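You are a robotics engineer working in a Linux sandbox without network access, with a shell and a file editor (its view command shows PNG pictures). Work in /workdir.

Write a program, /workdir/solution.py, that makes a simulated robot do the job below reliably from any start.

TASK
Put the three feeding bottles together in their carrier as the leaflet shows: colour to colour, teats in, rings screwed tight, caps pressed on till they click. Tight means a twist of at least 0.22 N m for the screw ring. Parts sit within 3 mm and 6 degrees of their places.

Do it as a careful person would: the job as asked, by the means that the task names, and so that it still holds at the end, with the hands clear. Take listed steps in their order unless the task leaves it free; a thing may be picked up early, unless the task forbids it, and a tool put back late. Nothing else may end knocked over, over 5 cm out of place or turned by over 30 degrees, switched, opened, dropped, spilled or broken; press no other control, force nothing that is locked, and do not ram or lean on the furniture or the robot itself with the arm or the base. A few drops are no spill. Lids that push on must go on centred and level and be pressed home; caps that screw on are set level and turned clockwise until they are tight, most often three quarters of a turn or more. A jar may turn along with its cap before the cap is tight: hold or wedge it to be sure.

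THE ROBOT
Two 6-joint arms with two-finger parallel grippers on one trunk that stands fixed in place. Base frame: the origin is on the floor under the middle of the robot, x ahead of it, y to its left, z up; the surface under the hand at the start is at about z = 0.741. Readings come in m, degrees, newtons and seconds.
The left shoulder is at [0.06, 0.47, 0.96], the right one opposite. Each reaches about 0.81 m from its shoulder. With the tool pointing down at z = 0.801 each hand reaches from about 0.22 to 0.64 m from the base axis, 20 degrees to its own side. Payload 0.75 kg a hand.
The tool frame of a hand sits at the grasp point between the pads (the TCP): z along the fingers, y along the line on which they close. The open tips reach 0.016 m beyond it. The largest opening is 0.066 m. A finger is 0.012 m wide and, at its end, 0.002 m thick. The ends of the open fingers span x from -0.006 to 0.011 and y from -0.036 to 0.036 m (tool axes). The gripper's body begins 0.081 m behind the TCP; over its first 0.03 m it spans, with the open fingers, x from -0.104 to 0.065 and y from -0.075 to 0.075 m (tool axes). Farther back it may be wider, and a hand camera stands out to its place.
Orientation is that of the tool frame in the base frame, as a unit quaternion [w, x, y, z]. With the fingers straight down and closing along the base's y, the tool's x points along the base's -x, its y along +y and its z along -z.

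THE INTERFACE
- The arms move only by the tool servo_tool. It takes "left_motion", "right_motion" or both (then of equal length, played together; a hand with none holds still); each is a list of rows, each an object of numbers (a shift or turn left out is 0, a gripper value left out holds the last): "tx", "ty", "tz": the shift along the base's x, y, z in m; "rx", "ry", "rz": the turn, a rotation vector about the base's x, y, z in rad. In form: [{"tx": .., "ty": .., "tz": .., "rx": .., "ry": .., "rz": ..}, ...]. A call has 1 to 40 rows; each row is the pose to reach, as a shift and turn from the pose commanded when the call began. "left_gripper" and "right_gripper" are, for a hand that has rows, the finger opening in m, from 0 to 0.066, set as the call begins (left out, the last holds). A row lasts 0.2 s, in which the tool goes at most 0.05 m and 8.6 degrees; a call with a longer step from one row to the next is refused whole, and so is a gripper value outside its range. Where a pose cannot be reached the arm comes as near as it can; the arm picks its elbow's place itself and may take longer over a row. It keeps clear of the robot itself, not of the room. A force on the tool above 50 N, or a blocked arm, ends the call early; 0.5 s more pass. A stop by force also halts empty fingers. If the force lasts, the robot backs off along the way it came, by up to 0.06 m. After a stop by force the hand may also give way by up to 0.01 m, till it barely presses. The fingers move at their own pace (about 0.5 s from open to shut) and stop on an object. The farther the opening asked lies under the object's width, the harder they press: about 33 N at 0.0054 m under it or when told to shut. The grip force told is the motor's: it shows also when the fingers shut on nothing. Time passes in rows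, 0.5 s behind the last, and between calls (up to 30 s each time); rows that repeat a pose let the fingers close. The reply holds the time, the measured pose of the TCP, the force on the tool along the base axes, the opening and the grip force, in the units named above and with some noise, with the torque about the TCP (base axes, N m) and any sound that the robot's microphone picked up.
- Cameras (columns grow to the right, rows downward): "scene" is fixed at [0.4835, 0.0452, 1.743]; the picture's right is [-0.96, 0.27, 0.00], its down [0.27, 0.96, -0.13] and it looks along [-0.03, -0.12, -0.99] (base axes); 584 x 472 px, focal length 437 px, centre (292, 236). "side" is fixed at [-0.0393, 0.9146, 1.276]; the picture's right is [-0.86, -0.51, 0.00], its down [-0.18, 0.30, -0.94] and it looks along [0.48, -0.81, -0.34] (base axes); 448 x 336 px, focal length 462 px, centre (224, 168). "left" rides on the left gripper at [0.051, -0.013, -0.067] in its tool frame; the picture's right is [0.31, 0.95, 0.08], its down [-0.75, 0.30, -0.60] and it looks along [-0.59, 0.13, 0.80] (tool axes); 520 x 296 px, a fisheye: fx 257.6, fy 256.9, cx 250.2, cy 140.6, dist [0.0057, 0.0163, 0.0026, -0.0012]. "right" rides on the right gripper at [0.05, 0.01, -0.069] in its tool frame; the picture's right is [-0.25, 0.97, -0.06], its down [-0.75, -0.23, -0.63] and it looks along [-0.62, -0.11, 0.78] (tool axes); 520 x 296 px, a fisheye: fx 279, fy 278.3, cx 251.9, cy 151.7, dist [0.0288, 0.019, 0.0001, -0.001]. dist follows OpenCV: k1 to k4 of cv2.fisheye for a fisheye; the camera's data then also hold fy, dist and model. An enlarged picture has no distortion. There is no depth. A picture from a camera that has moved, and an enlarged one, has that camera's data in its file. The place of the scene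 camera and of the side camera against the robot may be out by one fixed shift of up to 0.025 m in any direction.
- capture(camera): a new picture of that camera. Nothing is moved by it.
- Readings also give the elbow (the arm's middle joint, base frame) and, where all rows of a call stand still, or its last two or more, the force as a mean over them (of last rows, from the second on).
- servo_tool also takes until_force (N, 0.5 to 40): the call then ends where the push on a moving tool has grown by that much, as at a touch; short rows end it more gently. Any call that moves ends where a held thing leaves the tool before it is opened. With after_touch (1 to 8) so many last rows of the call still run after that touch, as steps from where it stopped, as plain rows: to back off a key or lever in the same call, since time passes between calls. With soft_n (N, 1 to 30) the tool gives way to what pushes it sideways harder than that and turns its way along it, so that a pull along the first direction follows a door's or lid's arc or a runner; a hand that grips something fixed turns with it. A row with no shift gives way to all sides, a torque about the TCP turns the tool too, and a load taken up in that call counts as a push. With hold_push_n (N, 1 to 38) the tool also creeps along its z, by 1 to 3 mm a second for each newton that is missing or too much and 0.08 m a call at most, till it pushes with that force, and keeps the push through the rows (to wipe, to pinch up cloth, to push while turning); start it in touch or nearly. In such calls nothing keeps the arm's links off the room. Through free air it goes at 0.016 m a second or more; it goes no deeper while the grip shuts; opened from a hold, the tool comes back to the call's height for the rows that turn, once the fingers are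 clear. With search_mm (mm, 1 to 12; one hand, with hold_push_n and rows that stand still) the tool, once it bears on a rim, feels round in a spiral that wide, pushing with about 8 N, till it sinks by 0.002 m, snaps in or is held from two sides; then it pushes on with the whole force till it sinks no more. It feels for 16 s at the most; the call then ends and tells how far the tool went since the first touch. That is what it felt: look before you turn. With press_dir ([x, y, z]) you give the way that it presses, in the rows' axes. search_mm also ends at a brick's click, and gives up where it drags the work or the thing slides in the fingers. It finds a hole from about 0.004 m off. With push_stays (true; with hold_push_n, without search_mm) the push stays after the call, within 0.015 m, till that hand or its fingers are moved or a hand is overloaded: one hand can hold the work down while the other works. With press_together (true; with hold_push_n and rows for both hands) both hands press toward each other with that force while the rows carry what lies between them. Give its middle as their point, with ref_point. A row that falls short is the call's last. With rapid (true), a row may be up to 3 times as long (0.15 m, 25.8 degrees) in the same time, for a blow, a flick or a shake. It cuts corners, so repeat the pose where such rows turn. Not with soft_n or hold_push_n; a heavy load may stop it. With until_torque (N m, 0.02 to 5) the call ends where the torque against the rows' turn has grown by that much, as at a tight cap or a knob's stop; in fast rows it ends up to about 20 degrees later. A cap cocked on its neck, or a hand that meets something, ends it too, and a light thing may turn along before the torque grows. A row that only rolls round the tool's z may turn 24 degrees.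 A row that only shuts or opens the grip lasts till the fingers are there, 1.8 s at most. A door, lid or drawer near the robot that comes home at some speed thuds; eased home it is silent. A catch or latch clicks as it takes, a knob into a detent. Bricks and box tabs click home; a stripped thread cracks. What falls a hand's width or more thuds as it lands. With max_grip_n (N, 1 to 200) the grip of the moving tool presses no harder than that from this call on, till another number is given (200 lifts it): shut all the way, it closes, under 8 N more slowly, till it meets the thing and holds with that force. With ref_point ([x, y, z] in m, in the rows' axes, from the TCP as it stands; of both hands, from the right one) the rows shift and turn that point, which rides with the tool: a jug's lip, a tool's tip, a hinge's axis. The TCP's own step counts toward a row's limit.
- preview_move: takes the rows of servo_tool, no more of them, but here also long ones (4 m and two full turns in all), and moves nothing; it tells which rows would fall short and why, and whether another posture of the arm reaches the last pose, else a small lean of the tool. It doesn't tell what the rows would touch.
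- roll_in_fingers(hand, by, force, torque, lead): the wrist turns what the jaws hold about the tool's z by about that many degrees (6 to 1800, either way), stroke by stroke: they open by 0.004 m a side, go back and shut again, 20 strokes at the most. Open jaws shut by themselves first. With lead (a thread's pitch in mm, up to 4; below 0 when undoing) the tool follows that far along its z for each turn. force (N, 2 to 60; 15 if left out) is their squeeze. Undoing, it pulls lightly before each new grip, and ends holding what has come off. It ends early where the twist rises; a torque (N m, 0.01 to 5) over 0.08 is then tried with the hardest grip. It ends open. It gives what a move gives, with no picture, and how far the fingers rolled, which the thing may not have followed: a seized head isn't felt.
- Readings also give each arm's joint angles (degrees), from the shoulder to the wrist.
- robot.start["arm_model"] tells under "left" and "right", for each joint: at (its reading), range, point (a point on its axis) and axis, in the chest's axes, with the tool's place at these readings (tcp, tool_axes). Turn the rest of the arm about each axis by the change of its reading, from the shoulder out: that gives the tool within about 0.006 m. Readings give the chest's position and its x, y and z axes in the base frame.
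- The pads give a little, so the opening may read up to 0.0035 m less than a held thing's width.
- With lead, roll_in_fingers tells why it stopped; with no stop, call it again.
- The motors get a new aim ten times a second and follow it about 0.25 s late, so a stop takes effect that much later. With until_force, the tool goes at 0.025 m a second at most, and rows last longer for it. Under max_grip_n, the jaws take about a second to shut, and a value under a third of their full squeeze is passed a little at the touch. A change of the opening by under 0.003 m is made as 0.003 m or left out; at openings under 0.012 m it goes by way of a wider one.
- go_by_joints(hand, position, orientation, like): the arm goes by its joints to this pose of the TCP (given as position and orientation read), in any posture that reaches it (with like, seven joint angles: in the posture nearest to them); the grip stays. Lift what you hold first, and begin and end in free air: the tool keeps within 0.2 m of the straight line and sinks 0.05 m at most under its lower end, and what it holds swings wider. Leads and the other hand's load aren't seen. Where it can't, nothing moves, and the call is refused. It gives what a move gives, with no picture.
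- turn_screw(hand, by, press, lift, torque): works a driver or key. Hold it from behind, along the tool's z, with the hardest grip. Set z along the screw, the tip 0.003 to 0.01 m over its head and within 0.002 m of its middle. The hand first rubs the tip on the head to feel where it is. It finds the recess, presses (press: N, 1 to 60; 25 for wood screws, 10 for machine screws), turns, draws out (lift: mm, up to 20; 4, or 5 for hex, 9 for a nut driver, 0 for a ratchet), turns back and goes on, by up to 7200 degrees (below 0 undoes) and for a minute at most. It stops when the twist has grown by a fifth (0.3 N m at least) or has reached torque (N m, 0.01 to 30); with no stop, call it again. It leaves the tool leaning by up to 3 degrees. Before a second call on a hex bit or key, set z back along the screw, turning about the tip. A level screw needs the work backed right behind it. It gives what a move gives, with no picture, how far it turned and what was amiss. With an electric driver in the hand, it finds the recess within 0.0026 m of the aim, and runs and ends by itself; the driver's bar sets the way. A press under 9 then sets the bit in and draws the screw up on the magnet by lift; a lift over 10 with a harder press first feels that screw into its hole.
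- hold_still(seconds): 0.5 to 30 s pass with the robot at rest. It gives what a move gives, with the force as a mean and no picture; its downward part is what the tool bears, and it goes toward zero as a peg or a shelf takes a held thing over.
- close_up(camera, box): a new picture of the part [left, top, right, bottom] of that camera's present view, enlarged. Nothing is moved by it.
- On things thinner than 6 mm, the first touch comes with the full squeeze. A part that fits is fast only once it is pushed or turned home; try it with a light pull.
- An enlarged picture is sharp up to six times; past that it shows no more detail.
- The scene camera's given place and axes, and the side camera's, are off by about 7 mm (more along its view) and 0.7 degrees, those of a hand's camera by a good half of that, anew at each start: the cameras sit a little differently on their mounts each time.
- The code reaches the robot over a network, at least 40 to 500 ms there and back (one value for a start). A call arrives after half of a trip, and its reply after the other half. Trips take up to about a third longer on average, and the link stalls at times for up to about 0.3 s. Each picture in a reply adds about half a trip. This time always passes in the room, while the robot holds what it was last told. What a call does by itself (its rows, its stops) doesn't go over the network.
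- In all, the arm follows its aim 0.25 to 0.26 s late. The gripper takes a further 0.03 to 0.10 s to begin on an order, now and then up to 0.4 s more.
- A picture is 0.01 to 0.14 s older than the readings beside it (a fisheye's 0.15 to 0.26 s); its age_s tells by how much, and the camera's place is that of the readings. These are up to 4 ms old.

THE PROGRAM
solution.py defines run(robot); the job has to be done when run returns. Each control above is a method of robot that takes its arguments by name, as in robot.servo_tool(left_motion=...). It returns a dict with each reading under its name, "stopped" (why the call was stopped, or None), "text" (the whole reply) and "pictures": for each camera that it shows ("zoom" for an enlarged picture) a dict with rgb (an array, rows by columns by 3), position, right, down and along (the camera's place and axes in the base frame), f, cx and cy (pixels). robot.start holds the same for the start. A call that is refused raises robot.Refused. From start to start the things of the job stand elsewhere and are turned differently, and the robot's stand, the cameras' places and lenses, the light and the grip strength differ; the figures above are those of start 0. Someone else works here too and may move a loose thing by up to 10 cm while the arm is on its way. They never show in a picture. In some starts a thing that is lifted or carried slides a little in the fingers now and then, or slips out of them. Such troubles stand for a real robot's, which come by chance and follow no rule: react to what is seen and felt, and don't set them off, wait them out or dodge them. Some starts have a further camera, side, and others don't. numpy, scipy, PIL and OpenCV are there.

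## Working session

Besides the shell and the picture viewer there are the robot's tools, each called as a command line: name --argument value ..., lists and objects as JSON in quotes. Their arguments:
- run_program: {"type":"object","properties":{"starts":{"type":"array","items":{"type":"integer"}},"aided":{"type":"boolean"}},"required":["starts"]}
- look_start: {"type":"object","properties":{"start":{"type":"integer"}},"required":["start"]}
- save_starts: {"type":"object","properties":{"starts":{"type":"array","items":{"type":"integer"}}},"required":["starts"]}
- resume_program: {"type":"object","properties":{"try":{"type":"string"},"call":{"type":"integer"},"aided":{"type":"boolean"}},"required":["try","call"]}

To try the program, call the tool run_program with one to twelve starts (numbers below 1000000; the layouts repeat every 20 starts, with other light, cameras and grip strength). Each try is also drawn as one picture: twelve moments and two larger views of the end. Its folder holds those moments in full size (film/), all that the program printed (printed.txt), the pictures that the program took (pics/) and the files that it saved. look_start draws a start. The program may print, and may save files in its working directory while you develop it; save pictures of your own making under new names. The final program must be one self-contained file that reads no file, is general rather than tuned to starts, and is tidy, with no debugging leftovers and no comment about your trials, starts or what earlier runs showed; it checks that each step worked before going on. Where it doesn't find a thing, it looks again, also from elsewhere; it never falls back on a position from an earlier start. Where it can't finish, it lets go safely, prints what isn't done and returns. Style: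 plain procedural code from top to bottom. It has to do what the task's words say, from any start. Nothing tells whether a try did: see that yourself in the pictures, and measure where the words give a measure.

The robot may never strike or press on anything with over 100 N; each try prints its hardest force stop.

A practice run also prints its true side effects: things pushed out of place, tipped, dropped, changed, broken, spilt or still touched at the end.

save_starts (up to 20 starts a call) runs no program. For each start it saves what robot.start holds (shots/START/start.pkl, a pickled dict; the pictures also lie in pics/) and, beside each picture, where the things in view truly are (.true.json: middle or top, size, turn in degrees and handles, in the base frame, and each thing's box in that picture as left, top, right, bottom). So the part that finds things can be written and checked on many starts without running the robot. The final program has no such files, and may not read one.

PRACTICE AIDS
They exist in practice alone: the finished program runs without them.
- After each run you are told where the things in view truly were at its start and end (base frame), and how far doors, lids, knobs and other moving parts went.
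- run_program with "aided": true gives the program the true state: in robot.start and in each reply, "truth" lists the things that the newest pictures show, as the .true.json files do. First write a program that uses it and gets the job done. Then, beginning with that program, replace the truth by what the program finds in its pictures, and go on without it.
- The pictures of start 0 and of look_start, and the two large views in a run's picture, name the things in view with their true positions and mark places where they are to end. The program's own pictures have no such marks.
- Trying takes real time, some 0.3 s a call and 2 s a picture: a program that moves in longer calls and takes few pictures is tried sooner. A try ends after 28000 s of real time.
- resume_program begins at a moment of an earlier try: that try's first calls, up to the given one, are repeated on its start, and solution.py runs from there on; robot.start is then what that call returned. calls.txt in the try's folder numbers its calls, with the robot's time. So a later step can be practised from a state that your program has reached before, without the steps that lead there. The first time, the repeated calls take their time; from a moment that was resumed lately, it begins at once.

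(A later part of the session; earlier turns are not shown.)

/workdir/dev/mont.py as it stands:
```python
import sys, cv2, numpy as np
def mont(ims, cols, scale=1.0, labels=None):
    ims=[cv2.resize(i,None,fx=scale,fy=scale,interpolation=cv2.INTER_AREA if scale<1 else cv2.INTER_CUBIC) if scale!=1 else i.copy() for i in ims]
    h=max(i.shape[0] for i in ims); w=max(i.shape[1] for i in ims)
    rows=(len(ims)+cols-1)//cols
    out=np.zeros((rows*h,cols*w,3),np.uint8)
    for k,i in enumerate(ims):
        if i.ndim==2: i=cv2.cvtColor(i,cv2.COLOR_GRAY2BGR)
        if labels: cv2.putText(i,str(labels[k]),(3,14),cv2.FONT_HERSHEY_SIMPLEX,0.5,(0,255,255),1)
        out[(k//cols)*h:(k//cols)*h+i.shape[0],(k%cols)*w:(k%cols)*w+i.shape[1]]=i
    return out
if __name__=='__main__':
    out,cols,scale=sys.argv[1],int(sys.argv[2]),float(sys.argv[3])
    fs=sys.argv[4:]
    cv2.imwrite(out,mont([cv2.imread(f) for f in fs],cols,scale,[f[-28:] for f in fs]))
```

```bash
cd /workdir && cat src/p4_survey.py src/p5_calib.py src/p7_find.py
```

```text
# ---------------------------------------------------------------- the table as the scene camera sees it

CELL = 5 * MM
CELLS = np.stack(np.meshgrid(np.arange(0, 1, CELL), np.arange(-1, 1, CELL), [0], indexing="ij"), -1)[:, :, 0]
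TRAY_FLOOR = 4 * MM
SURE_SUPPORT = 0.5
PLAIN = {"teat": "yellow", "carrier": "white"}
STANDING = {"carrier": turn(Z, np.arange(0, 360, 8) * DEG), "bottle": turn(Z, np.arange(0, 90, 30) * DEG),
            "teat": [np.eye(4)], "ring": [np.eye(4)], "cap": [np.eye(4)]}


def smoothed(mask, operation, diameter):
    disc = cv2.getStructuringElement(cv2.MORPH_ELLIPSE, (round(diameter / CELL) | 1,) * 2)
    return cv2.morphologyEx(mask.astype(np.uint8), operation, disc) > 0


def at_cells(layer, points):
    rows, columns, _ = np.moveaxis(np.round((points - CELLS[0, 0]) / CELL).astype(int), -1, 0)
    return layer[rows.clip(0, layer.shape[0] - 1), columns.clip(0, layer.shape[1] - 1)]


def large_patches(mask, area):
    _, labels = cv2.connectedComponents(mask.astype(np.uint8))
    return mask & (np.bincount(labels.ravel())[labels] * CELL ** 2 > area)


def map_table(view):
    """Which cells of the table's plane show bare table, a tray, the leaflet, or the edges of something (busy;
    inner where that is well away from the table's border)."""
    spots = pixels(view, CELLS)
    rgb = sample(cv2.GaussianBlur(view.rgb, (0, 0), 1), spots) * in_picture(view, spots)[..., None] + 0.02
    rgb /= np.median(rgb[rgb.min(-1) >= np.percentile(rgb.min(-1), 98)], axis=0)
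    coolness = np.log(rgb[..., 1] * rgb[..., 2] / rgb[..., 0] ** 2) * (rgb.max(-1) > 0.2)
    bare = smoothed(coolness > 0.35 * np.median(coolness[coolness > 0.2]), cv2.MORPH_OPEN, 0.01)
    bare = large_patches(bare, 0.01)
    corners = cv2.convexHull(cv2.findNonZero(large_patches(bare, 0.04).astype(np.uint8)))
    top = smoothed(cv2.fillConvexPoly(np.zeros(bare.shape, np.uint8), corners, 1), cv2.MORPH_DILATE, 0.12)
    brown = large_patches(smoothed(top & (coolness < -0.4) & (rgb.min(-1) < 0.6), cv2.MORPH_OPEN, 0.01), 0.002)
    trays = np.zeros(bare.shape, np.uint8)
    for border in cv2.findContours(smoothed(brown, cv2.MORPH_CLOSE, 0.07).astype(np.uint8),
                                   cv2.RETR_EXTERNAL, cv2.CHAIN_APPROX_SIMPLE)[0]:
        cv2.fillConvexPoly(trays, np.round(cv2.boxPoints(cv2.minAreaRect(border))).astype(np.int32), 1)
    trays = trays > 0
    beyond = smoothed(~bare & ~trays, cv2.MORPH_OPEN, 0.13)
    edges = cv2.morphologyEx(rgb, cv2.MORPH_GRADIENT, np.ones((3, 3))).max(-1) > 0.1
    busy = smoothed(smoothed(edges & top, cv2.MORPH_CLOSE, 0.04), cv2.MORPH_OPEN, 0.04)
    inner = smoothed((busy | trays) & ~smoothed(beyond, cv2.MORPH_DILATE, 0.06), cv2.MORPH_OPEN, 0.05)
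    busy = smoothed(busy, cv2.MORPH_DILATE, 0.03) & smoothed(~beyond, cv2.MORPH_DILATE, 0.12)
    return Record(bare=bare, trays=trays, busy=busy, inner=inner,
                  leaflet=large_patches(smoothed(beyond & (rgb.min(-1) > 0.55), cv2.MORPH_OPEN, 0.01), 0.01))


def floor_at(job, point):
    return TRAY_FLOOR * at_cells(job.table.trays, point)


def scene_views(job):
    """Maps the table, and gives three enlarged views that share among them its busy cells
    and the surroundings of things that have gone missing."""
    job.overview = whole = make_view(job, job.robot.capture(camera="scene")["pictures"]["scene"])
    job.table = map_table(whole)
    around = np.zeros_like(job.table.busy)
    for thing in missing(job):
        if thing.pose is not None:
            around |= (norm(CELLS - thing.pose[:3, 3] * [1, 1, 0], axis=-1) < 0.16) & ~job.table.leaflet
    inner = CELLS[job.table.inner | around]
    if len(inner) < 30:
        raise Setback("the scene camera shows nothing on the table")
    views = []
    for cells in np.array_split(inner[np.argsort(inner @ np.linalg.eigh(np.cov(inner.T))[1][:, -1])], 3):
        spots = pixels(whole, cells, shift(0.06 * np.array([X, -X, Y, -Y]))).reshape(-1, 2)
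        half = whole.extent * min((np.ptp(spots, axis=0) / whole.extent).max(), 1) / 2
        middle = np.clip((spots.min(0) + spots.max(0)) / 2, half, whole.extent - half)
        box = [int(side) for side in np.r_[middle - half, middle + half]]
        views.append(make_view(job, job.robot.close_up(camera="scene", box=box)["pictures"]["zoom"]))
    cells = CELLS[job.table.busy | around]
    margins = np.array([off_centre(view, cells) for view in views])
    for view, margin in zip(views, margins):
        view.cells = cells[margin <= np.minimum(margins.min(0), 0.5)]
    return views


def off_centre(view, points):
    return abs(pixels(view, points) / view.extent - 0.5).max(-1)


def missing(job, kind=None):
    return [thing for thing in [job.carrier, *job.parts] if thing not in job.things and kind in (None, thing.kind)]


def likely_poses(job, view, thing, attitudes):
    """Scores a thing's outline, in each attitude, over the view's cells; gives the best pose of each patch."""
    eye = view.pose[:3, 3]
    slopes = slopes_of(view, np.clip(thing.shape.radius / 15, 2 * MM, 3.5 * MM) * view.focus[0] / eye[2])
    patches = np.floor(view.cells / max(0.045, thing.shape.radius)) @ [1, 1000, 0]
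    probe = make_thing(thing.kind, PLAIN.get(thing.kind, "white"), None)
    for patch, attitude in product(np.unique(patches), attitudes):
        probe.pose = raised(attitude, -job.size * apply(attitude, thing.shape.skin)[:, 2].min())
        middle = middle_of(job, probe)
        cells = view.cells[patches == patch]
        places = cells + (eye - cells) * middle[2] / eye[2] - middle
        poses = shift(places + np.outer(floor_at(job, places + middle), Z)) @ probe.pose
        probe.pose = poses[len(poses) // 2]
        line = outline(job, view, probe, [probe], 32 + 8 * len(thing.shape.marks))
        if line.share > 0.4:
            scores = likeness(job, view, line, poses, slopes) / len(line.points)
            yield Record(score=scores.max(), pose=poses[scores.argmax()], view=view)


def overlaps(job, thing, others):
    return sum(distance_to_thing(job, other, middle_of(job, thing)[None])[0] < 8 * MM for other in others)


def colour_match(job, view, thing, colour):
    """How much of this colour a thing shows."""
    points = job.size * thing.shape.skin * [0.85, 0.85, 1]
    return np.median(sample(view.lab, pixels(view, points, thing.pose)[None])[0], axis=0) @ TINTS[colour]


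def try_guess(job, guess, probe, size_doubt):
    """Fits a guess. It may slide along the line of sight, which tells how much larger than thought the thing is."""
    eye = guess.view.pose[:3, 3]
    spread = np.diag([3 * MM, 3 * MM, 0, 0, 0, 10 * DEG])
    spread[:3, 2] = size_doubt * (eye - guess.pose[:3, 3])
    lines = fit(job, guess.view, [probe], shift(middle_of(job, probe)), spread)
    probe.view, probe.support = guess.view, sum(line.support * min(1, line.share / 0.6) for line in lines)
    probe.larger = (eye[2] - guess.pose[2, 3]) / (eye[2] - probe.pose[2, 3])
    probe.pose = shift((probe.larger - 1) * (probe.pose[:3, 3] - eye)) @ probe.pose


def search(job, views, wanted, attitudes, size_doubt=0.012):
    """Looks all over the views for things of one kind, and adds those found to the job's things."""
    kind = wanted[0].kind
    guesses = [guess for view in views for guess in likely_poses(job, view, wanted[0], attitudes)]
    tried, found = [], []
    for guess in sorted(guesses, key=lambda guess: -guess.score):
        probe = make_thing(kind, PLAIN.get(kind, "white"), guess.pose)
        certain = [other for other in tried if other.support > SURE_SUPPORT + 0.2]
        if len(certain) == len(wanted) or len(tried) == 45:
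            break
        if not overlaps(job, probe, job.things + certain) and overlaps(job, probe, tried) < 3:
            try_guess(job, guess, probe, size_doubt)
            tried.append(probe)
    for probe in sorted(tried, key=lambda probe: -probe.support):
        probe.ok = not overlaps(job, probe, found)  #D
        if len(found) < len(wanted) and probe.support > SURE_SUPPORT and not overlaps(job, probe, found):
            found.append(probe)
    print('  ', kind, ' '.join('%.2f#%d' % (p.support, tried.index(p)) for p in found), 'next %.2f' % max([p.support for p in tried if p.ok and not any(p is f for f in found)] + [0]), end='')  #D
    order = max(permutations(wanted, len(found)), key=lambda order: sum(
        colour_match(job, probe.view, probe, thing.colour) for probe, thing in zip(found, order)))
    for probe, thing in zip(found, order):
        thing.pose = probe.pose
        job.things.append(thing)
    return found


# ---------------------------------------------------------------- calibration

ARM_DOUBTS = np.r_[np.array([1, 1, 1, 2.5, 2.5, 2.5]) * DEG, np.array([6, 6, 10]) * MM,
                   np.repeat([0.3 * MM, 0.25 * DEG], 3)]
SCENE_DOUBTS = np.repeat([15 * MM, 0.6 * DEG], 3)
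SLACK_DOUBTS = np.repeat([0.4 * MM, 0.12 * DEG], 3)


def camera_flow(job, view, frame):
    """How a view's camera shifts and turns, in a frame, with each of the job's errors and with its own slack."""
    columns = []
    for errors in (job.errors, view.slack):
        for index in range(len(errors)):
            errors[index] += 1e-5
            columns.append(inv(frame) @ camera_pose(job, view) @ inv(view.pose) @ frame)
            errors[index] -= 1e-5
    return untwist(np.array(columns)).T / 1e-5


def note_sightings(job, view, reach):
    lines = outlines(job, view, job.things, 60)
    for line in lines:
        find_edges(job, view, line, reach)
    view.sightings = [line for line in lines if line.support > 0.3 and line.share > 0.25]


def adjust(job, views):
    """Least squares over all views for the errors of arms and cameras, the things' places and their size."""
    first_thing = len(job.errors) + 6 * len(views)
    doubts = np.r_[ARM_DOUBTS, ARM_DOUBTS, SCENE_DOUBTS, np.tile(SLACK_DOUBTS, len(views)),
                   np.full(3 * len(job.things) + 1, 0.1)]
    for leeway in (12, 6, 3, 2):
        values = np.concatenate([job.errors, *(view.slack for view in views), np.zeros(3 * len(job.things) + 1)])
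        matrix, pull = np.diag(doubts ** -2), -values / doubts ** 2
        for number, view in enumerate(views):
            for line in view.sightings:
                links = np.zeros((7, len(doubts)))
                links[:6, np.r_[:len(job.errors), len(job.errors) + 6 * number + np.arange(6)]] = -view.flow
                column = first_thing + 3 * job.things.index(line.thing)
                links[:2, column:column + 2] = np.eye(2)
                links[:6, column + 2] = np.r_[np.cross(line.thing.pose[:3, 3], Z), Z] * line.thing.shape.angular
                links[6, -1] = 1
                spots = pixels(view, np.multiply.outer([job.size + 1e-5, job.size], line.points), line.thing.pose)
                flow = np.c_[edge_flow(job, view, line, np.eye(4)), dot(spots[0] - spots[1], line.inward) / 1e-5]
                misses, weights = edge_misses(job, view, line, leeway)
                matrix += links.T @ (flow.T * weights @ flow) @ links
                pull += links.T @ (flow.T * weights @ misses)
        job.covariance = inv(matrix)
        change, slacks, places, (growth,) = np.split(job.covariance @ pull, [len(job.errors), first_thing, -1])
        job.errors += change
        job.size += growth
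        for view, slack in zip(views, slacks.reshape(-1, 6)):
            view.slack += slack
            view.pose = camera_pose(job, view)
        for thing, (x, y, angle) in zip(job.things, places.reshape(-1, 3)):
            thing.pose = shift([x, y, 0]) @ thing.pose @ turn(Z, angle)


def mount_camera(job, view):
    """Corrects where a hand's camera sits by where it shows the fingertips; tells whether it found them."""
    tips = fingers(job, view.pose @ inv(view.arm.mount), view.gap, "fingertip")
    expected = tips[0].pose
    lines = fit(job, view, tips, view.pose, np.diag([3 * MM, 3 * MM, 6 * MM, 0.3 * DEG, 0.3 * DEG, 0.3 * DEG]))
    print('<%.2f>' % min(line.support for line in lines), end='')  #D
    found = sum(line.support > 0.75 for line in lines) == 2
    if found:
        view.arm.mount = view.arm.mount @ inv(view.pose) @ expected @ inv(tips[0].pose) @ view.pose
    return found


def register(job, view):
    """Lines a hand's view up with all the things, within what is still in doubt; tells whether that worked."""
    frame = view.pose = camera_pose(job, view)
    count = len(job.errors)
    flow = (camera_flow(job, view, frame) - camera_flow(job, job.views[0], frame))[:, :count]
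    spread = np.linalg.cholesky(flow @ job.covariance[:count, :count] @ flow.T + np.diag(3 * SLACK_DOUBTS) ** 2)
    places = [thing.pose for thing in job.things]
    lines = fit(job, view, job.things, frame, spread)
    view.slack = untwist(inv(frame) @ places[0] @ inv(job.things[0].pose) @ frame)
    for thing, pose in zip(job.things, places):
        thing.pose = pose
    view.pose = camera_pose(job, view)
    view.flow = camera_flow(job, view, np.eye(4))
    note_sightings(job, view, 4)
    print('[%d/%d %.0f]' % (len(view.sightings), sum(line.share > 0.25 for line in lines), norm(view.slack[:3] + np.cross(view.slack[3:], .2 * Z)) * 1000), end='')  #D
    return len(view.sightings) >= max(3, 0.6 * sum(line.share > 0.25 for line in lines))


# ---------------------------------------------------------------- finding everything

PARKINGS = np.array([55, 88, 0]) * DEG
# Looks over the table with a hand: share of the way from the parts to the carrier, tilt out and aside, roll, range.
OVERLOOKS = ((0.3, 0, 0, 0, 0.22), (0.6, 0, 0, -100, 0.22), (0.6, -15, 20, -30, 0.22), (0.3, 30, 0, 0, 0.22),
             (0.3, 15, -20, 40, 0.24), (0.6, 0, 0, 110, 0.22), (0.6, 30, 20, -20, 0.28), (0.3, 0, -20, -60, 0.3))
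FAIR_SUPPORT = 0.35


def park(job, arm, angle=PARKINGS[0]):
    """Draws the hand back to beside its shoulder."""
    inward = turn(Z, -np.sign(arm.shoulder[1]) * angle)
    pose = shift(ROUGH_BASE + arm.shoulder) @ inward @ shift([0.17, 0, 0.03]) @ turn(Y, np.pi)
    if norm((tool_now(job, arm) - pose)[:3, 3]) > 0.05:
        travel(job, arm, pose)


def make_way_for(job, arm):
    park(job, job.arms[arm.side == "left"])


def overlooks(job, arm, things):
    """Views of the hand's camera from all sides over these things and the carrier."""
    make_way_for(job, arm)
    halves = np.array_split([thing.pose[:3, 3] * [1, 1, 0] for thing in things], min(2, len(things)))
    for number, (share, tilt, aside, roll, distance) in enumerate(OVERLOOKS):
        aim = (1 - share) * halves[number * len(halves) // len(OVERLOOKS)].mean(0) + share * job.carrier.pose[:3, 3]
        attitude = (turn(Z, bearing(aim - arm.shoulder)) @ turn(X, aside * DEG) @ turn(Y, np.pi - tilt * DEG)
                    @ turn(Z, roll * DEG))
        ahead = apply(arm.mount, np.outer(np.arange(distance, 1, 0.01), [0, -0.25, 1]))
        tools = shift(aim + 0.02 * Z) @ attitude @ shift(-ahead)
        travel(job, arm, within_reach(arm, tools[np.argmax(tools[:, 2, 3] > 0.17)]))
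        view = hand_view(job, arm)
        cells = CELLS[(norm(CELLS - aim, axis=-1) < 0.25) & ~job.table.leaflet]
        view.cells = cells[in_picture(view, pixels(view, cells))]
        yield view


def looks_around(job):
    """Sets of views to search in: the scene camera's with the arms parked one way or another, then the hands'."""
    for angle in PARKINGS:
        for arm in job.arms:
            park(job, arm, angle)
        yield scene_views(job)
    for arm in job.arms:
        known = [thing for thing in missing(job) if thing.pose is not None] or job.things
        if arm.mounted and not arm.held:
            yield from ([view] for view in overlooks(job, arm, known))


def guess_size(job, views):
    """A first measure of how large the things are, against their shapes."""
    for kind, doubt in (("ring", 0.05), ("carrier", 0.02)):
        found = search(job, views, missing(job, kind), STANDING[kind], doubt)
        job.size *= np.mean([probe.larger for probe in found] or [1])
    job.things = []


def cargo(job):
    return [part for part in job.parts if part.aboard]


def align_carrier(job, view):
    return refit(job, view, [job.carrier, *cargo(job)], job.carrier.pose, [4, 4, 0, 0, 0, 2])


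def find_carrier(job, views):
    """Finds the carrier where it was, or else anywhere; the parts aboard go with it."""
    before = job.carrier.pose
    if before is not None:
        view = min(views, key=lambda view: off_centre(view, before[None, :3, 3]))
        if align_carrier(job, view) > SURE_SUPPORT:
            job.things += [job.carrier, *cargo(job)]
            return
    before = job.carrier.pose
    if search(job, views, [job.carrier], STANDING["carrier"]):
        for part in cargo(job):
            part.pose = job.carrier.pose @ inv(before) @ part.pose
        job.things += cargo(job)


def survey(job):
    """Finds anew everything that isn't in a hand."""
    if resumed(job): return  #D
    known = job.things
    for number, views in enumerate(looks_around(job)):
        if number == 0:
            job.things = [arm.held for arm in job.arms if arm.held]
        if not known:
            job.views += views
            if number == 0:
                guess_size(job, views)
        if missing(job, "carrier"):
            find_carrier(job, views)
        for kind in ("ring", "teat", "bottle", "cap"):
            if missing(job, kind):
                search(job, views, missing(job, kind), STANDING[kind])
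        print(' missing', [(t.kind, t.colour) for t in missing(job)])  #D
        if not missing(job):
            break
    if missing(job, "carrier"):
        raise Setback("the carrier is nowhere to be seen")
    if job.carrier.home is None:
        job.carrier.home = job.carrier.pose
    job.furniture = furniture_points(job)


def calibrate(job):
    """Measures where the scene camera and each arm that has work to do truly stand, by looking at the things."""
    for view in job.views:
        view.flow = camera_flow(job, view, np.eye(4))
        note_sightings(job, view, 3)
    adjust(job, job.views)
    for arm in job.arms:
        own = [part for part in job.parts if part in job.things and nearest_arm(job, part) is arm]
        for view in overlooks(job, arm, own) if own else ():
            arm.mounted = arm.mounted or mount_camera(job, view)
            if register(job, view):
                job.views.append(view)
                adjust(job, job.views)
        if own and not (arm.mounted and sum(view.arm is arm for view in job.views) >= 4):
            raise Setback(f"the {arm.side} hand's pictures don't match the scene camera's")
    for reach in (3, 2):
        for view in job.views:
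            note_sightings(job, view, reach)
        adjust(job, job.views)
    job.overview.pose = camera_pose(job, job.overview)
    job.table = map_table(job.overview)
    job.furniture = furniture_points(job)
    job.calibrated = True
    note_calibration(job)  #D
```

```bash
cd /workdir && cat dev/log.py dev/ed.py dev/h.py dev/t11.py; tail -40 runs/022_start100/out.txt; ls runs/022_start100
```

```text
import pickle as _pickle, time as _time, os as _os
np.set_printoptions(precision=1,suppress=True,linewidth=200)
_out=open('out.txt','w')
_say=print
D=Record(LOG=[],map=None,resumed=False,setbacks=0,truth=[],n=0,im=None,view=None,base=0,job=None,ids={})
def print(*a,**k):
    _say(*a,**k,file=_out,flush=True)
    if a and str(a[0]).startswith(('Setback','Not done','All three','While')): _say(str(a[0])[:130])
_KIND={'bottle carrier':'carrier','feeding bottle':'bottle','bottle teat':'teat','screw ring':'ring','teat cap':'cap'}
def _mine(x):
    k,b,dz=D.map; c=(x['centre'][0]+1j*x['centre'][1])*k+b
    return np.array([c.real,c.imag,x['centre'][2]+dz])
def true_of(job,t):
    T=[x for x in D.truth if _KIND.get(x['name'])==t.kind]
    if not T or D.map is None: return ''
    m=middle_of(job,t); x=min(T,key=lambda x:norm(_mine(x)-m))
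    return 'E%s tilt %d/%.0f'%(((m-_mine(x))*1000).round(1),x['tilt'],lean(t.pose)/DEG)+(' yaw %.0f'%((bearing(t.pose[:3,0])/DEG-np.angle(D.map[0])/DEG-x['yaw']+45)%90-45) if t.shape.angular else '')
def note_calibration(job):
    print('\nsize %.4f'%job.size,*[(a.errors[:9]*np.repeat([1/DEG,1000],[6,3])).round(1) for a in job.arms])
    T=[x for n,k,r in D.LOG[1:] for x in r.get('truth') or [] if x['name'] in _KIND]
    if not T: return
    A=np.array([middle_of(job,t) for t in job.things]); B=np.array([min((x['centre'] for x in T if _KIND[x['name']]==t.kind),key=lambda c:norm(c[:2]-a[:2])) for t,a in zip(job.things,A)])
    a,b=A[:,:2]@[1,1j],B[:,:2]@[1,1j]; k=np.vdot(b-b.mean(),a-a.mean()); k/=abs(k)
    D.map=k,a.mean()-k*b.mean(),np.mean(A[:,2]-B[:,2]); print('map residual %.1f'%(abs(a-k*b-D.map[1]).max()*1000))
_BGR=dict(pink=(255,0,255),blue=(255,0,0),green=(0,160,0),yellow=(0,0,255),white=(0,0,0))
def note_fit(job,view,things,lines,frame,before):
    if view is not D.view:
        D.view=view; D.n=len(D.LOG)-1+D.base; D.im=np.ascontiguousarray((view.rgb[...,::-1]*255).astype(np.uint8)); D.lines={}
    for l in lines: D.lines[id(l.thing)]=pixels(view,job.size*l.points,l.thing.pose),_BGR[l.thing.colour]
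    im=D.im.copy()
    for P,col in D.lines.values():
        for p in P:
            if abs(p).max()<3000: cv2.circle(im,tuple(int(x) for x in np.round(p*16)),14,col,-1,cv2.LINE_AA,4)
    cv2.imwrite('f%03d.jpg'%D.n,im,[cv2.IMWRITE_JPEG_QUALITY,92])
    d=untwist(inv(frame)@things[0].pose@inv(before)@frame)*np.repeat([1000,1/DEG],3); t=things[0] if things[0].kind=='carrier' else things[-1]
    print('    #%d fit %s%s sup %.2f share %.2f d%s'%(D.n,'held ' if any(a.held is t for a in job.arms) else '',t.kind+'+'*(len(things)>1),support_of(lines),sum(l.share for l in lines if l.thing is t),d.round(1)),true_of(job,t))
def note_move(job,arm,goal,tag=''):
    r=job.reading
    print('      [%d] %s off%s F%s T%.2f g%.1f'%(len(D.LOG)-1+D.base,tag,(steps_from(goal,tool_now(job,arm))*np.repeat([1000,1/DEG],3)).round(1),np.round(r.get(arm.side+'_mean force',r[arm.side+'_wrist_force'])),r[arm.side+'_torque'][2],gap_now(job,arm)*1000))
def _slim(job):
    keep=job.robot,job.views; job.robot=None; job.views=[]
    _pickle.dump((job,D.map),open('job%03d.pkl'%(len(D.LOG)-1+D.base),'wb')); job.robot,job.views=keep
def note_step(job,name):
    print('==== %s call %d t %.0f'%(name,len(D.LOG)-1+D.base,job.reading['t'])); _slim(job)
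    if name==OPT.get('until'): raise SystemExit
def note_setback(job):
    D.setbacks+=1; print('     at call',len(D.LOG)-1+D.base); _slim(job); return D.setbacks>=OPT.get('setbacks',99)
def resume(job):
    D.job=job
    if not OPT.get('resume'): return job
    old,D.map=_pickle.load(open(OPT['resume'],'rb')); old.robot=job.robot; D.resumed=not OPT.get('survey'); D.base=int(OPT['resume'][-7:-4]); D.job=old
    if 'left_position' in job.robot.start0: old.reading=job.robot.start0
    old.arms[0].errors,old.arms[1].errors,old.scene_errors=np.split(old.errors,[15,30])
    for a,b in [(old,job),*zip(old.arms,job.arms),*zip([old.carrier,*old.parts],[job.carrier,*job.parts])]:
        for k,v in vars(b).items():
            if k=='shape' or not hasattr(a,k): setattr(a,k,v)
    if OPT.get('survey'): back_off(old)
    return old
def resumed(job):
    r=D.resumed; D.resumed=False; return r
_run=run
def run(robot):
    start=robot.start
    if OPT.get('resume'): start=_pickle.load(open(_os.path.dirname(OPT['resume'])+'/log.pkl','rb'))[0][2]
    LOG=D.LOG; LOG.append(('start',{},start))
    def wrap(name):
        def f(**kw):
            r=getattr(robot,name)(**kw); LOG.append((name,kw,r)); D.truth=r.get('truth') or D.truth
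            if r.get('stopped') or r.get('heard'): print('      [%d] stopped: %s; heard: %s'%(len(LOG)-1+D.base,(r.get('stopped') or '')[:150],r.get('heard')))
            return r
        return f
    proxy=Record(start=start,start0=robot.start,Refused=robot.Refused,**{n:wrap(n) for n in('servo_tool','capture','close_up','hold_still','preview_move','go_by_joints')})
    try:
        _run(proxy)
        proxy.capture(camera='scene')
    except SystemExit: pass
    except Exception:
        import traceback; print(traceback.format_exc()); raise
    finally:
        _pickle.dump(LOG,open('log.pkl','wb')); _say('cpu %.0f s, calls %d'%(_time.process_time(),len(LOG)))
def ed(f,*pairs):
    import glob
    f=glob.glob('/workdir/src/'+f+'*')[0] if '/' not in f else f
    s=open(f).read()
    for a,b in zip(pairs[::2],pairs[1::2]):
        assert s.count(a)==1,(s.count(a),a)
        s=s.replace(a,b)
    open(f,'w').write(s)
def fn(name,new):
    """replace a top-level function, wherever it is"""
    import glob,re
    for f in glob.glob('/workdir/src/p*.py'):
        s=open(f).read(); m=re.search(r'^def %s\(.*?(?=\n\n\n|\Z)'%name,s,re.S|re.M)
        if m:
            rest=s[m.end():]
            if new.strip(): s=s[:m.start()]+new.strip('\n')+(rest or '\n')
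            else: s=s[:m.start()].rstrip('\n')+(rest or '\n') if not s[:m.start()].rstrip('\n').split('\n')[-1].startswith('# ---') else s[:m.start()]+rest.lstrip('\n')
            open(f,'w').write(s); return
    raise KeyError(name)
import sys,pickle,glob,time,os
sys.path.insert(0,'/workdir/dev')
from mont import mont
_src=''.join(open(f).read() for f in sorted(glob.glob('/workdir/src/p*.py'))); open('/tmp/all.py','w').write(_src)
exec(compile(_src,'/tmp/all.py','exec'))
np.set_printoptions(precision=2,suppress=True,linewidth=220)
KIND={'bottle carrier':'carrier','feeding bottle':'bottle','bottle teat':'teat','screw ring':'ring','teat cap':'cap'}
def load(name): return pickle.load(open(glob.glob('/workdir/runs/'+name)[0]+'/log.pkl','rb'))
def shots(L):
    """(index, camera, picture, last reading)"""
    last=L[0][2]
    for i,(n,kw,r) in enumerate(L):
        if n in('capture','close_up'):
            (cam,pic),=r['pictures'].items(); yield i,cam,pic,last
        elif 'left_position' in r: last=r
def dots(view,sets,k=2,im=None):
    if im is None: im=cv2.resize((view.rgb[...,::-1]*255).astype(np.uint8),None,fx=k,fy=k,interpolation=cv2.INTER_CUBIC)
    for P,col in sets:
        for p in P:
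            if abs(p).max()<3000: cv2.circle(im,tuple(int(x) for x in np.round(((p+.5)*k-.5)*16)),18,col,-1,cv2.LINE_AA,4)
    return im
def fake_job(L):
    S=list(shots(L)); z=iter([s for s in S if s[1]=='zoom'])
    robot=Record(capture=lambda camera:{'pictures':{'scene':S[0][2]}},close_up=lambda camera,box:{'pictures':{'zoom':next(z)[2]}})
    job=Record(size=1.0,errors=np.zeros(36),scene_errors=np.zeros(6),robot=robot,things=[],chance=np.random.default_rng(0),reading=L[0][2],arms=[make_arm(L[0][2],h) for h in('left','right')])
    link(job); return job
def link(job): job.arms[0].errors,job.arms[1].errors,job.scene_errors=np.split(job.errors,[15,30])
def fake_survey(job):
    whole,views=scene_views(job); busy=CELLS[job.table.busy]
    d=np.array([norm((pixels(v,busy)-v.extent/2)/v.extent,axis=1) for v in views]).argmin(0)
    for k,v in enumerate(views): v.cells=busy[d==k]
    for k in('ring','carrier','teat','bottle','cap'):
        f=search(job,views,[make_thing(k,c,None) for c in dict(teat=['yellow']*3,carrier=['white']).get(k,COLOURS)],STANDING[k],dict(ring=.05,carrier=.02).get(k,.012))
        if k in('ring','carrier'): job.size*=np.mean([p.larger for p in f])
    return whole,views
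BGR=dict(pink=(255,0,255),blue=(255,0,0),green=(0,160,0),yellow=(0,0,255),white=(0,0,0))
def overlay(job,v,k=1.5,things=None): return dots(v,[(pixels(v,job.size*l.points,l.thing.pose),BGR[l.thing.colour]) for l in outlines(job,v,things or job.things,50)],k)
STARTS=(100,101,102,103,104,105,106,107,108,109,110,16)
from h import *
def load_job(s):
    L=load('017_start%d'%s); old=pickle.load(open('/tmp/cal%d.pkl'%s,'rb')); job=old; link(job)
    i,_,pic,_=next(shots(L)); job.overview=make_view(job,pic); job.table=map_table(job.overview); job.reading=list(shots(L))[-1][3]
    th=[]
    for k in('carrier','bottle','teat','ring','cap'):
        for n,t in enumerate(t for t in old.things if t.kind==k): th.append(make_thing(k,t.colour,t.pose,COLOURS[n] if k=='teat' else t.colour)); th[-1].home=t.pose
    job.things=th; job.carrier=th[0]; job.parts=th[1:]
    for a in job.arms:
        vs=[v for v in job.views if v.arm is a]; a.mounted=bool(vs); a.last_view=vs[-1] if vs else None; a.pushing=np.zeros(6)
    job.furniture=furniture_points(job); return job
if __name__=='__main__':
  ims=[]
  for s in [int(a) for a in sys.argv[1:]] or STARTS:
    job=load_job(s); t=time.time(); spot=slide_way(job)[-1]; print(s,'now %.2f'%work_cost(job,job.carrier.pose[None])[0],'spot',spot[:2,3],round(bearing(spot[:3,0])/DEG),'%.2f'%work_cost(job,spot[None])[0],'%.1fs'%(time.time()-t))
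    arms=[a for a in job.arms if a.mounted]
    T=job.table; im=np.zeros(T.bare.shape+(3,),np.uint8); im[T.bare]=(200,120,60); im[T.trays]=(40,80,140)
    plan_grasp(job,job.carrier,spot,arms); job.carrier.pose=spot
    for p in np.vstack([skin_points(job,job.things),job.furniture]):
        if p[0]<.99: im[int(p[0]/CELL+.5),int((p[1]+1)/CELL+.5)]=(0,255-min(255,int(p[2]*800)),255)
    ims.append(im[::-1,::-1][:,40:-10].copy())
    import io,contextlib; out=[]
    for p in job.parts:
        f=io.StringIO()
        with contextlib.redirect_stdout(f):
            try: plan_grasp(job,p,seat_of(job,p),arms)
            except Setback: pass
        w=f.getvalue().split(); out.append('%s%s:%s/%s/%s'%(p.kind[0],w[1][0],w[3][:3],w[5],w[9][1:]))
        p.pose=seat_of(job,p); p.aboard=True
    print('    ',*out,'%.1fs'%(time.time()-t))
  cv2.imwrite('v/a.png',mont(ims,4))
==== pink bottle call 39 t 112
   slide [-231.3   82.1] 0 work 0.21 overlap [0. 0. 0. 0. 5. 0. 0. 0. 0. 0. 0. 0.]
   grasp right cost 0.32 tilt 8 strain 0.00 crowd 0.00 [ 40.  46.  73.   9.  55. -62.]
    #41 fit carrier sup 0.89 share 0.82 d[-0.1  0.1  0.   0.   0.   0.1] E[-0.6 -0.5  0.1] tilt 0/0 yaw 1
      [43]  off[ 1.3  1.1  1.1 -0.   0.1 -0. ] F[-4. -5.  2.] T0.05 g45.0
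      [44]  off[-0.7  0.5 -1.9 -0.   0.1 -0. ] F[ 7.  6. -4.] T0.00 g45.0
      gap 15.6 force 31
      [46] E[1.  1.5 1.2] tilt 1/1 yaw -0 off[ 16.2 -12.2   0.7  -0.1  -0.7  -1.8] F[11.  4.  0.] T0.03 g15.6
      [47] E[0.9 1.8 0.9] tilt 0/0 yaw -1 off[ 3.6  3.6  0.8  0.  -0.   0. ] F[9. 4. 0.] T-0.02 g15.6
      [48] E[0.9 2.5 1.4] tilt 0/0 yaw -0 off[-0.2  2.   1.1  0.3 -0.2  1.4] F[ 6.  5. -1.] T0.22 g15.6
    #53 fit carrier sup 0.81 share 0.78 d[-1.8  0.5  0.   0.   0.   0.5] E[1.  0.7 0.1] tilt 0/0 yaw 1
   grasp left cost 0.19 tilt 23 strain 0.00 crowd 0.00 [-35.  18. 115.  12.  25. -16.]
    #56 fit bottle sup 0.84 share 0.73 d[0.4 0.2 0.  0.  0.  0.4] E[0.5 0.5 0.1] tilt 0/0 yaw -1
      [58]  off[ 0.5  0.5  0.1  0.  -0.3  0.1] F[-4.  4.  2.] T0.04 g60.0
      gap 37.0 force 31
    #61 fit held bottle sup 0.78 share 0.47 d[-0.  -0.2 -0.5 -0.1 -0.2  0.2] E[0.5 0.1 0.7] tilt 0/0 yaw -1
   place cost 0.06 [-69.  42.  69.  -3.  45.  14.]
    #63 fit held bottle sup 0.83 share 0.46 d[-0.2  0.1  0.3 -0.4 -0.2 -0.5] E[ 0.1 -0.3 -0.5] tilt 0/0 yaw 0
    #63 fit carrier sup 0.00 share 0.00 d[-0.  0.  0.  0.  0. -0.] E[1.  0.7 0.1] tilt 0/0 yaw 1
Setback: the carrier isn't where it was
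     at call 63
    #64 fit held bottle sup 0.82 share 0.46 d[-0.1  0.   0.1 -0.2 -0.  -0.4] E[ 0.2 -0.4 -0.5] tilt 0/0 yaw 1
   place cost 1.48 [-35.  18. 114.  10.  25. -14.]
      [66]  off[-0.2 -0.3 -0.7 -0.  -0.1 -0.1] F[ 1. -0.  3.] T0.04 g37.0
      [67]  off[ 0.2 -0.   0.4  0.1 -0.1  0. ] F[ 1. -1.  2.] T0.06 g37.0
      [68]  off[ 1.1 -0.6  2.5 -0.1 -0.  -0.2] F[-0.  1.  8.] T0.10 g37.0
Not done: pink bottle, blue bottle, green bottle, pink teat, blue teat, green teat, pink ring, blue ring, green ring, pink cap, blue cap, green cap
calls.txt
f041.jpg
f053.jpg
f056.jpg
f061.jpg
f063.jpg
f064.jpg
film
film.png
job039.pkl
job063.pkl
log.pkl
out.txt
pics
printed.txt
solution.py
```

```bash
cd /workdir && python3 dev/mont.py v/a.png 2 1.3 runs/022_start100/f056.jpg runs/022_start100/f061.jpg runs/022_start100/f063.jpg runs/022_start100/f053.jpg
```

```text
(no output)
```

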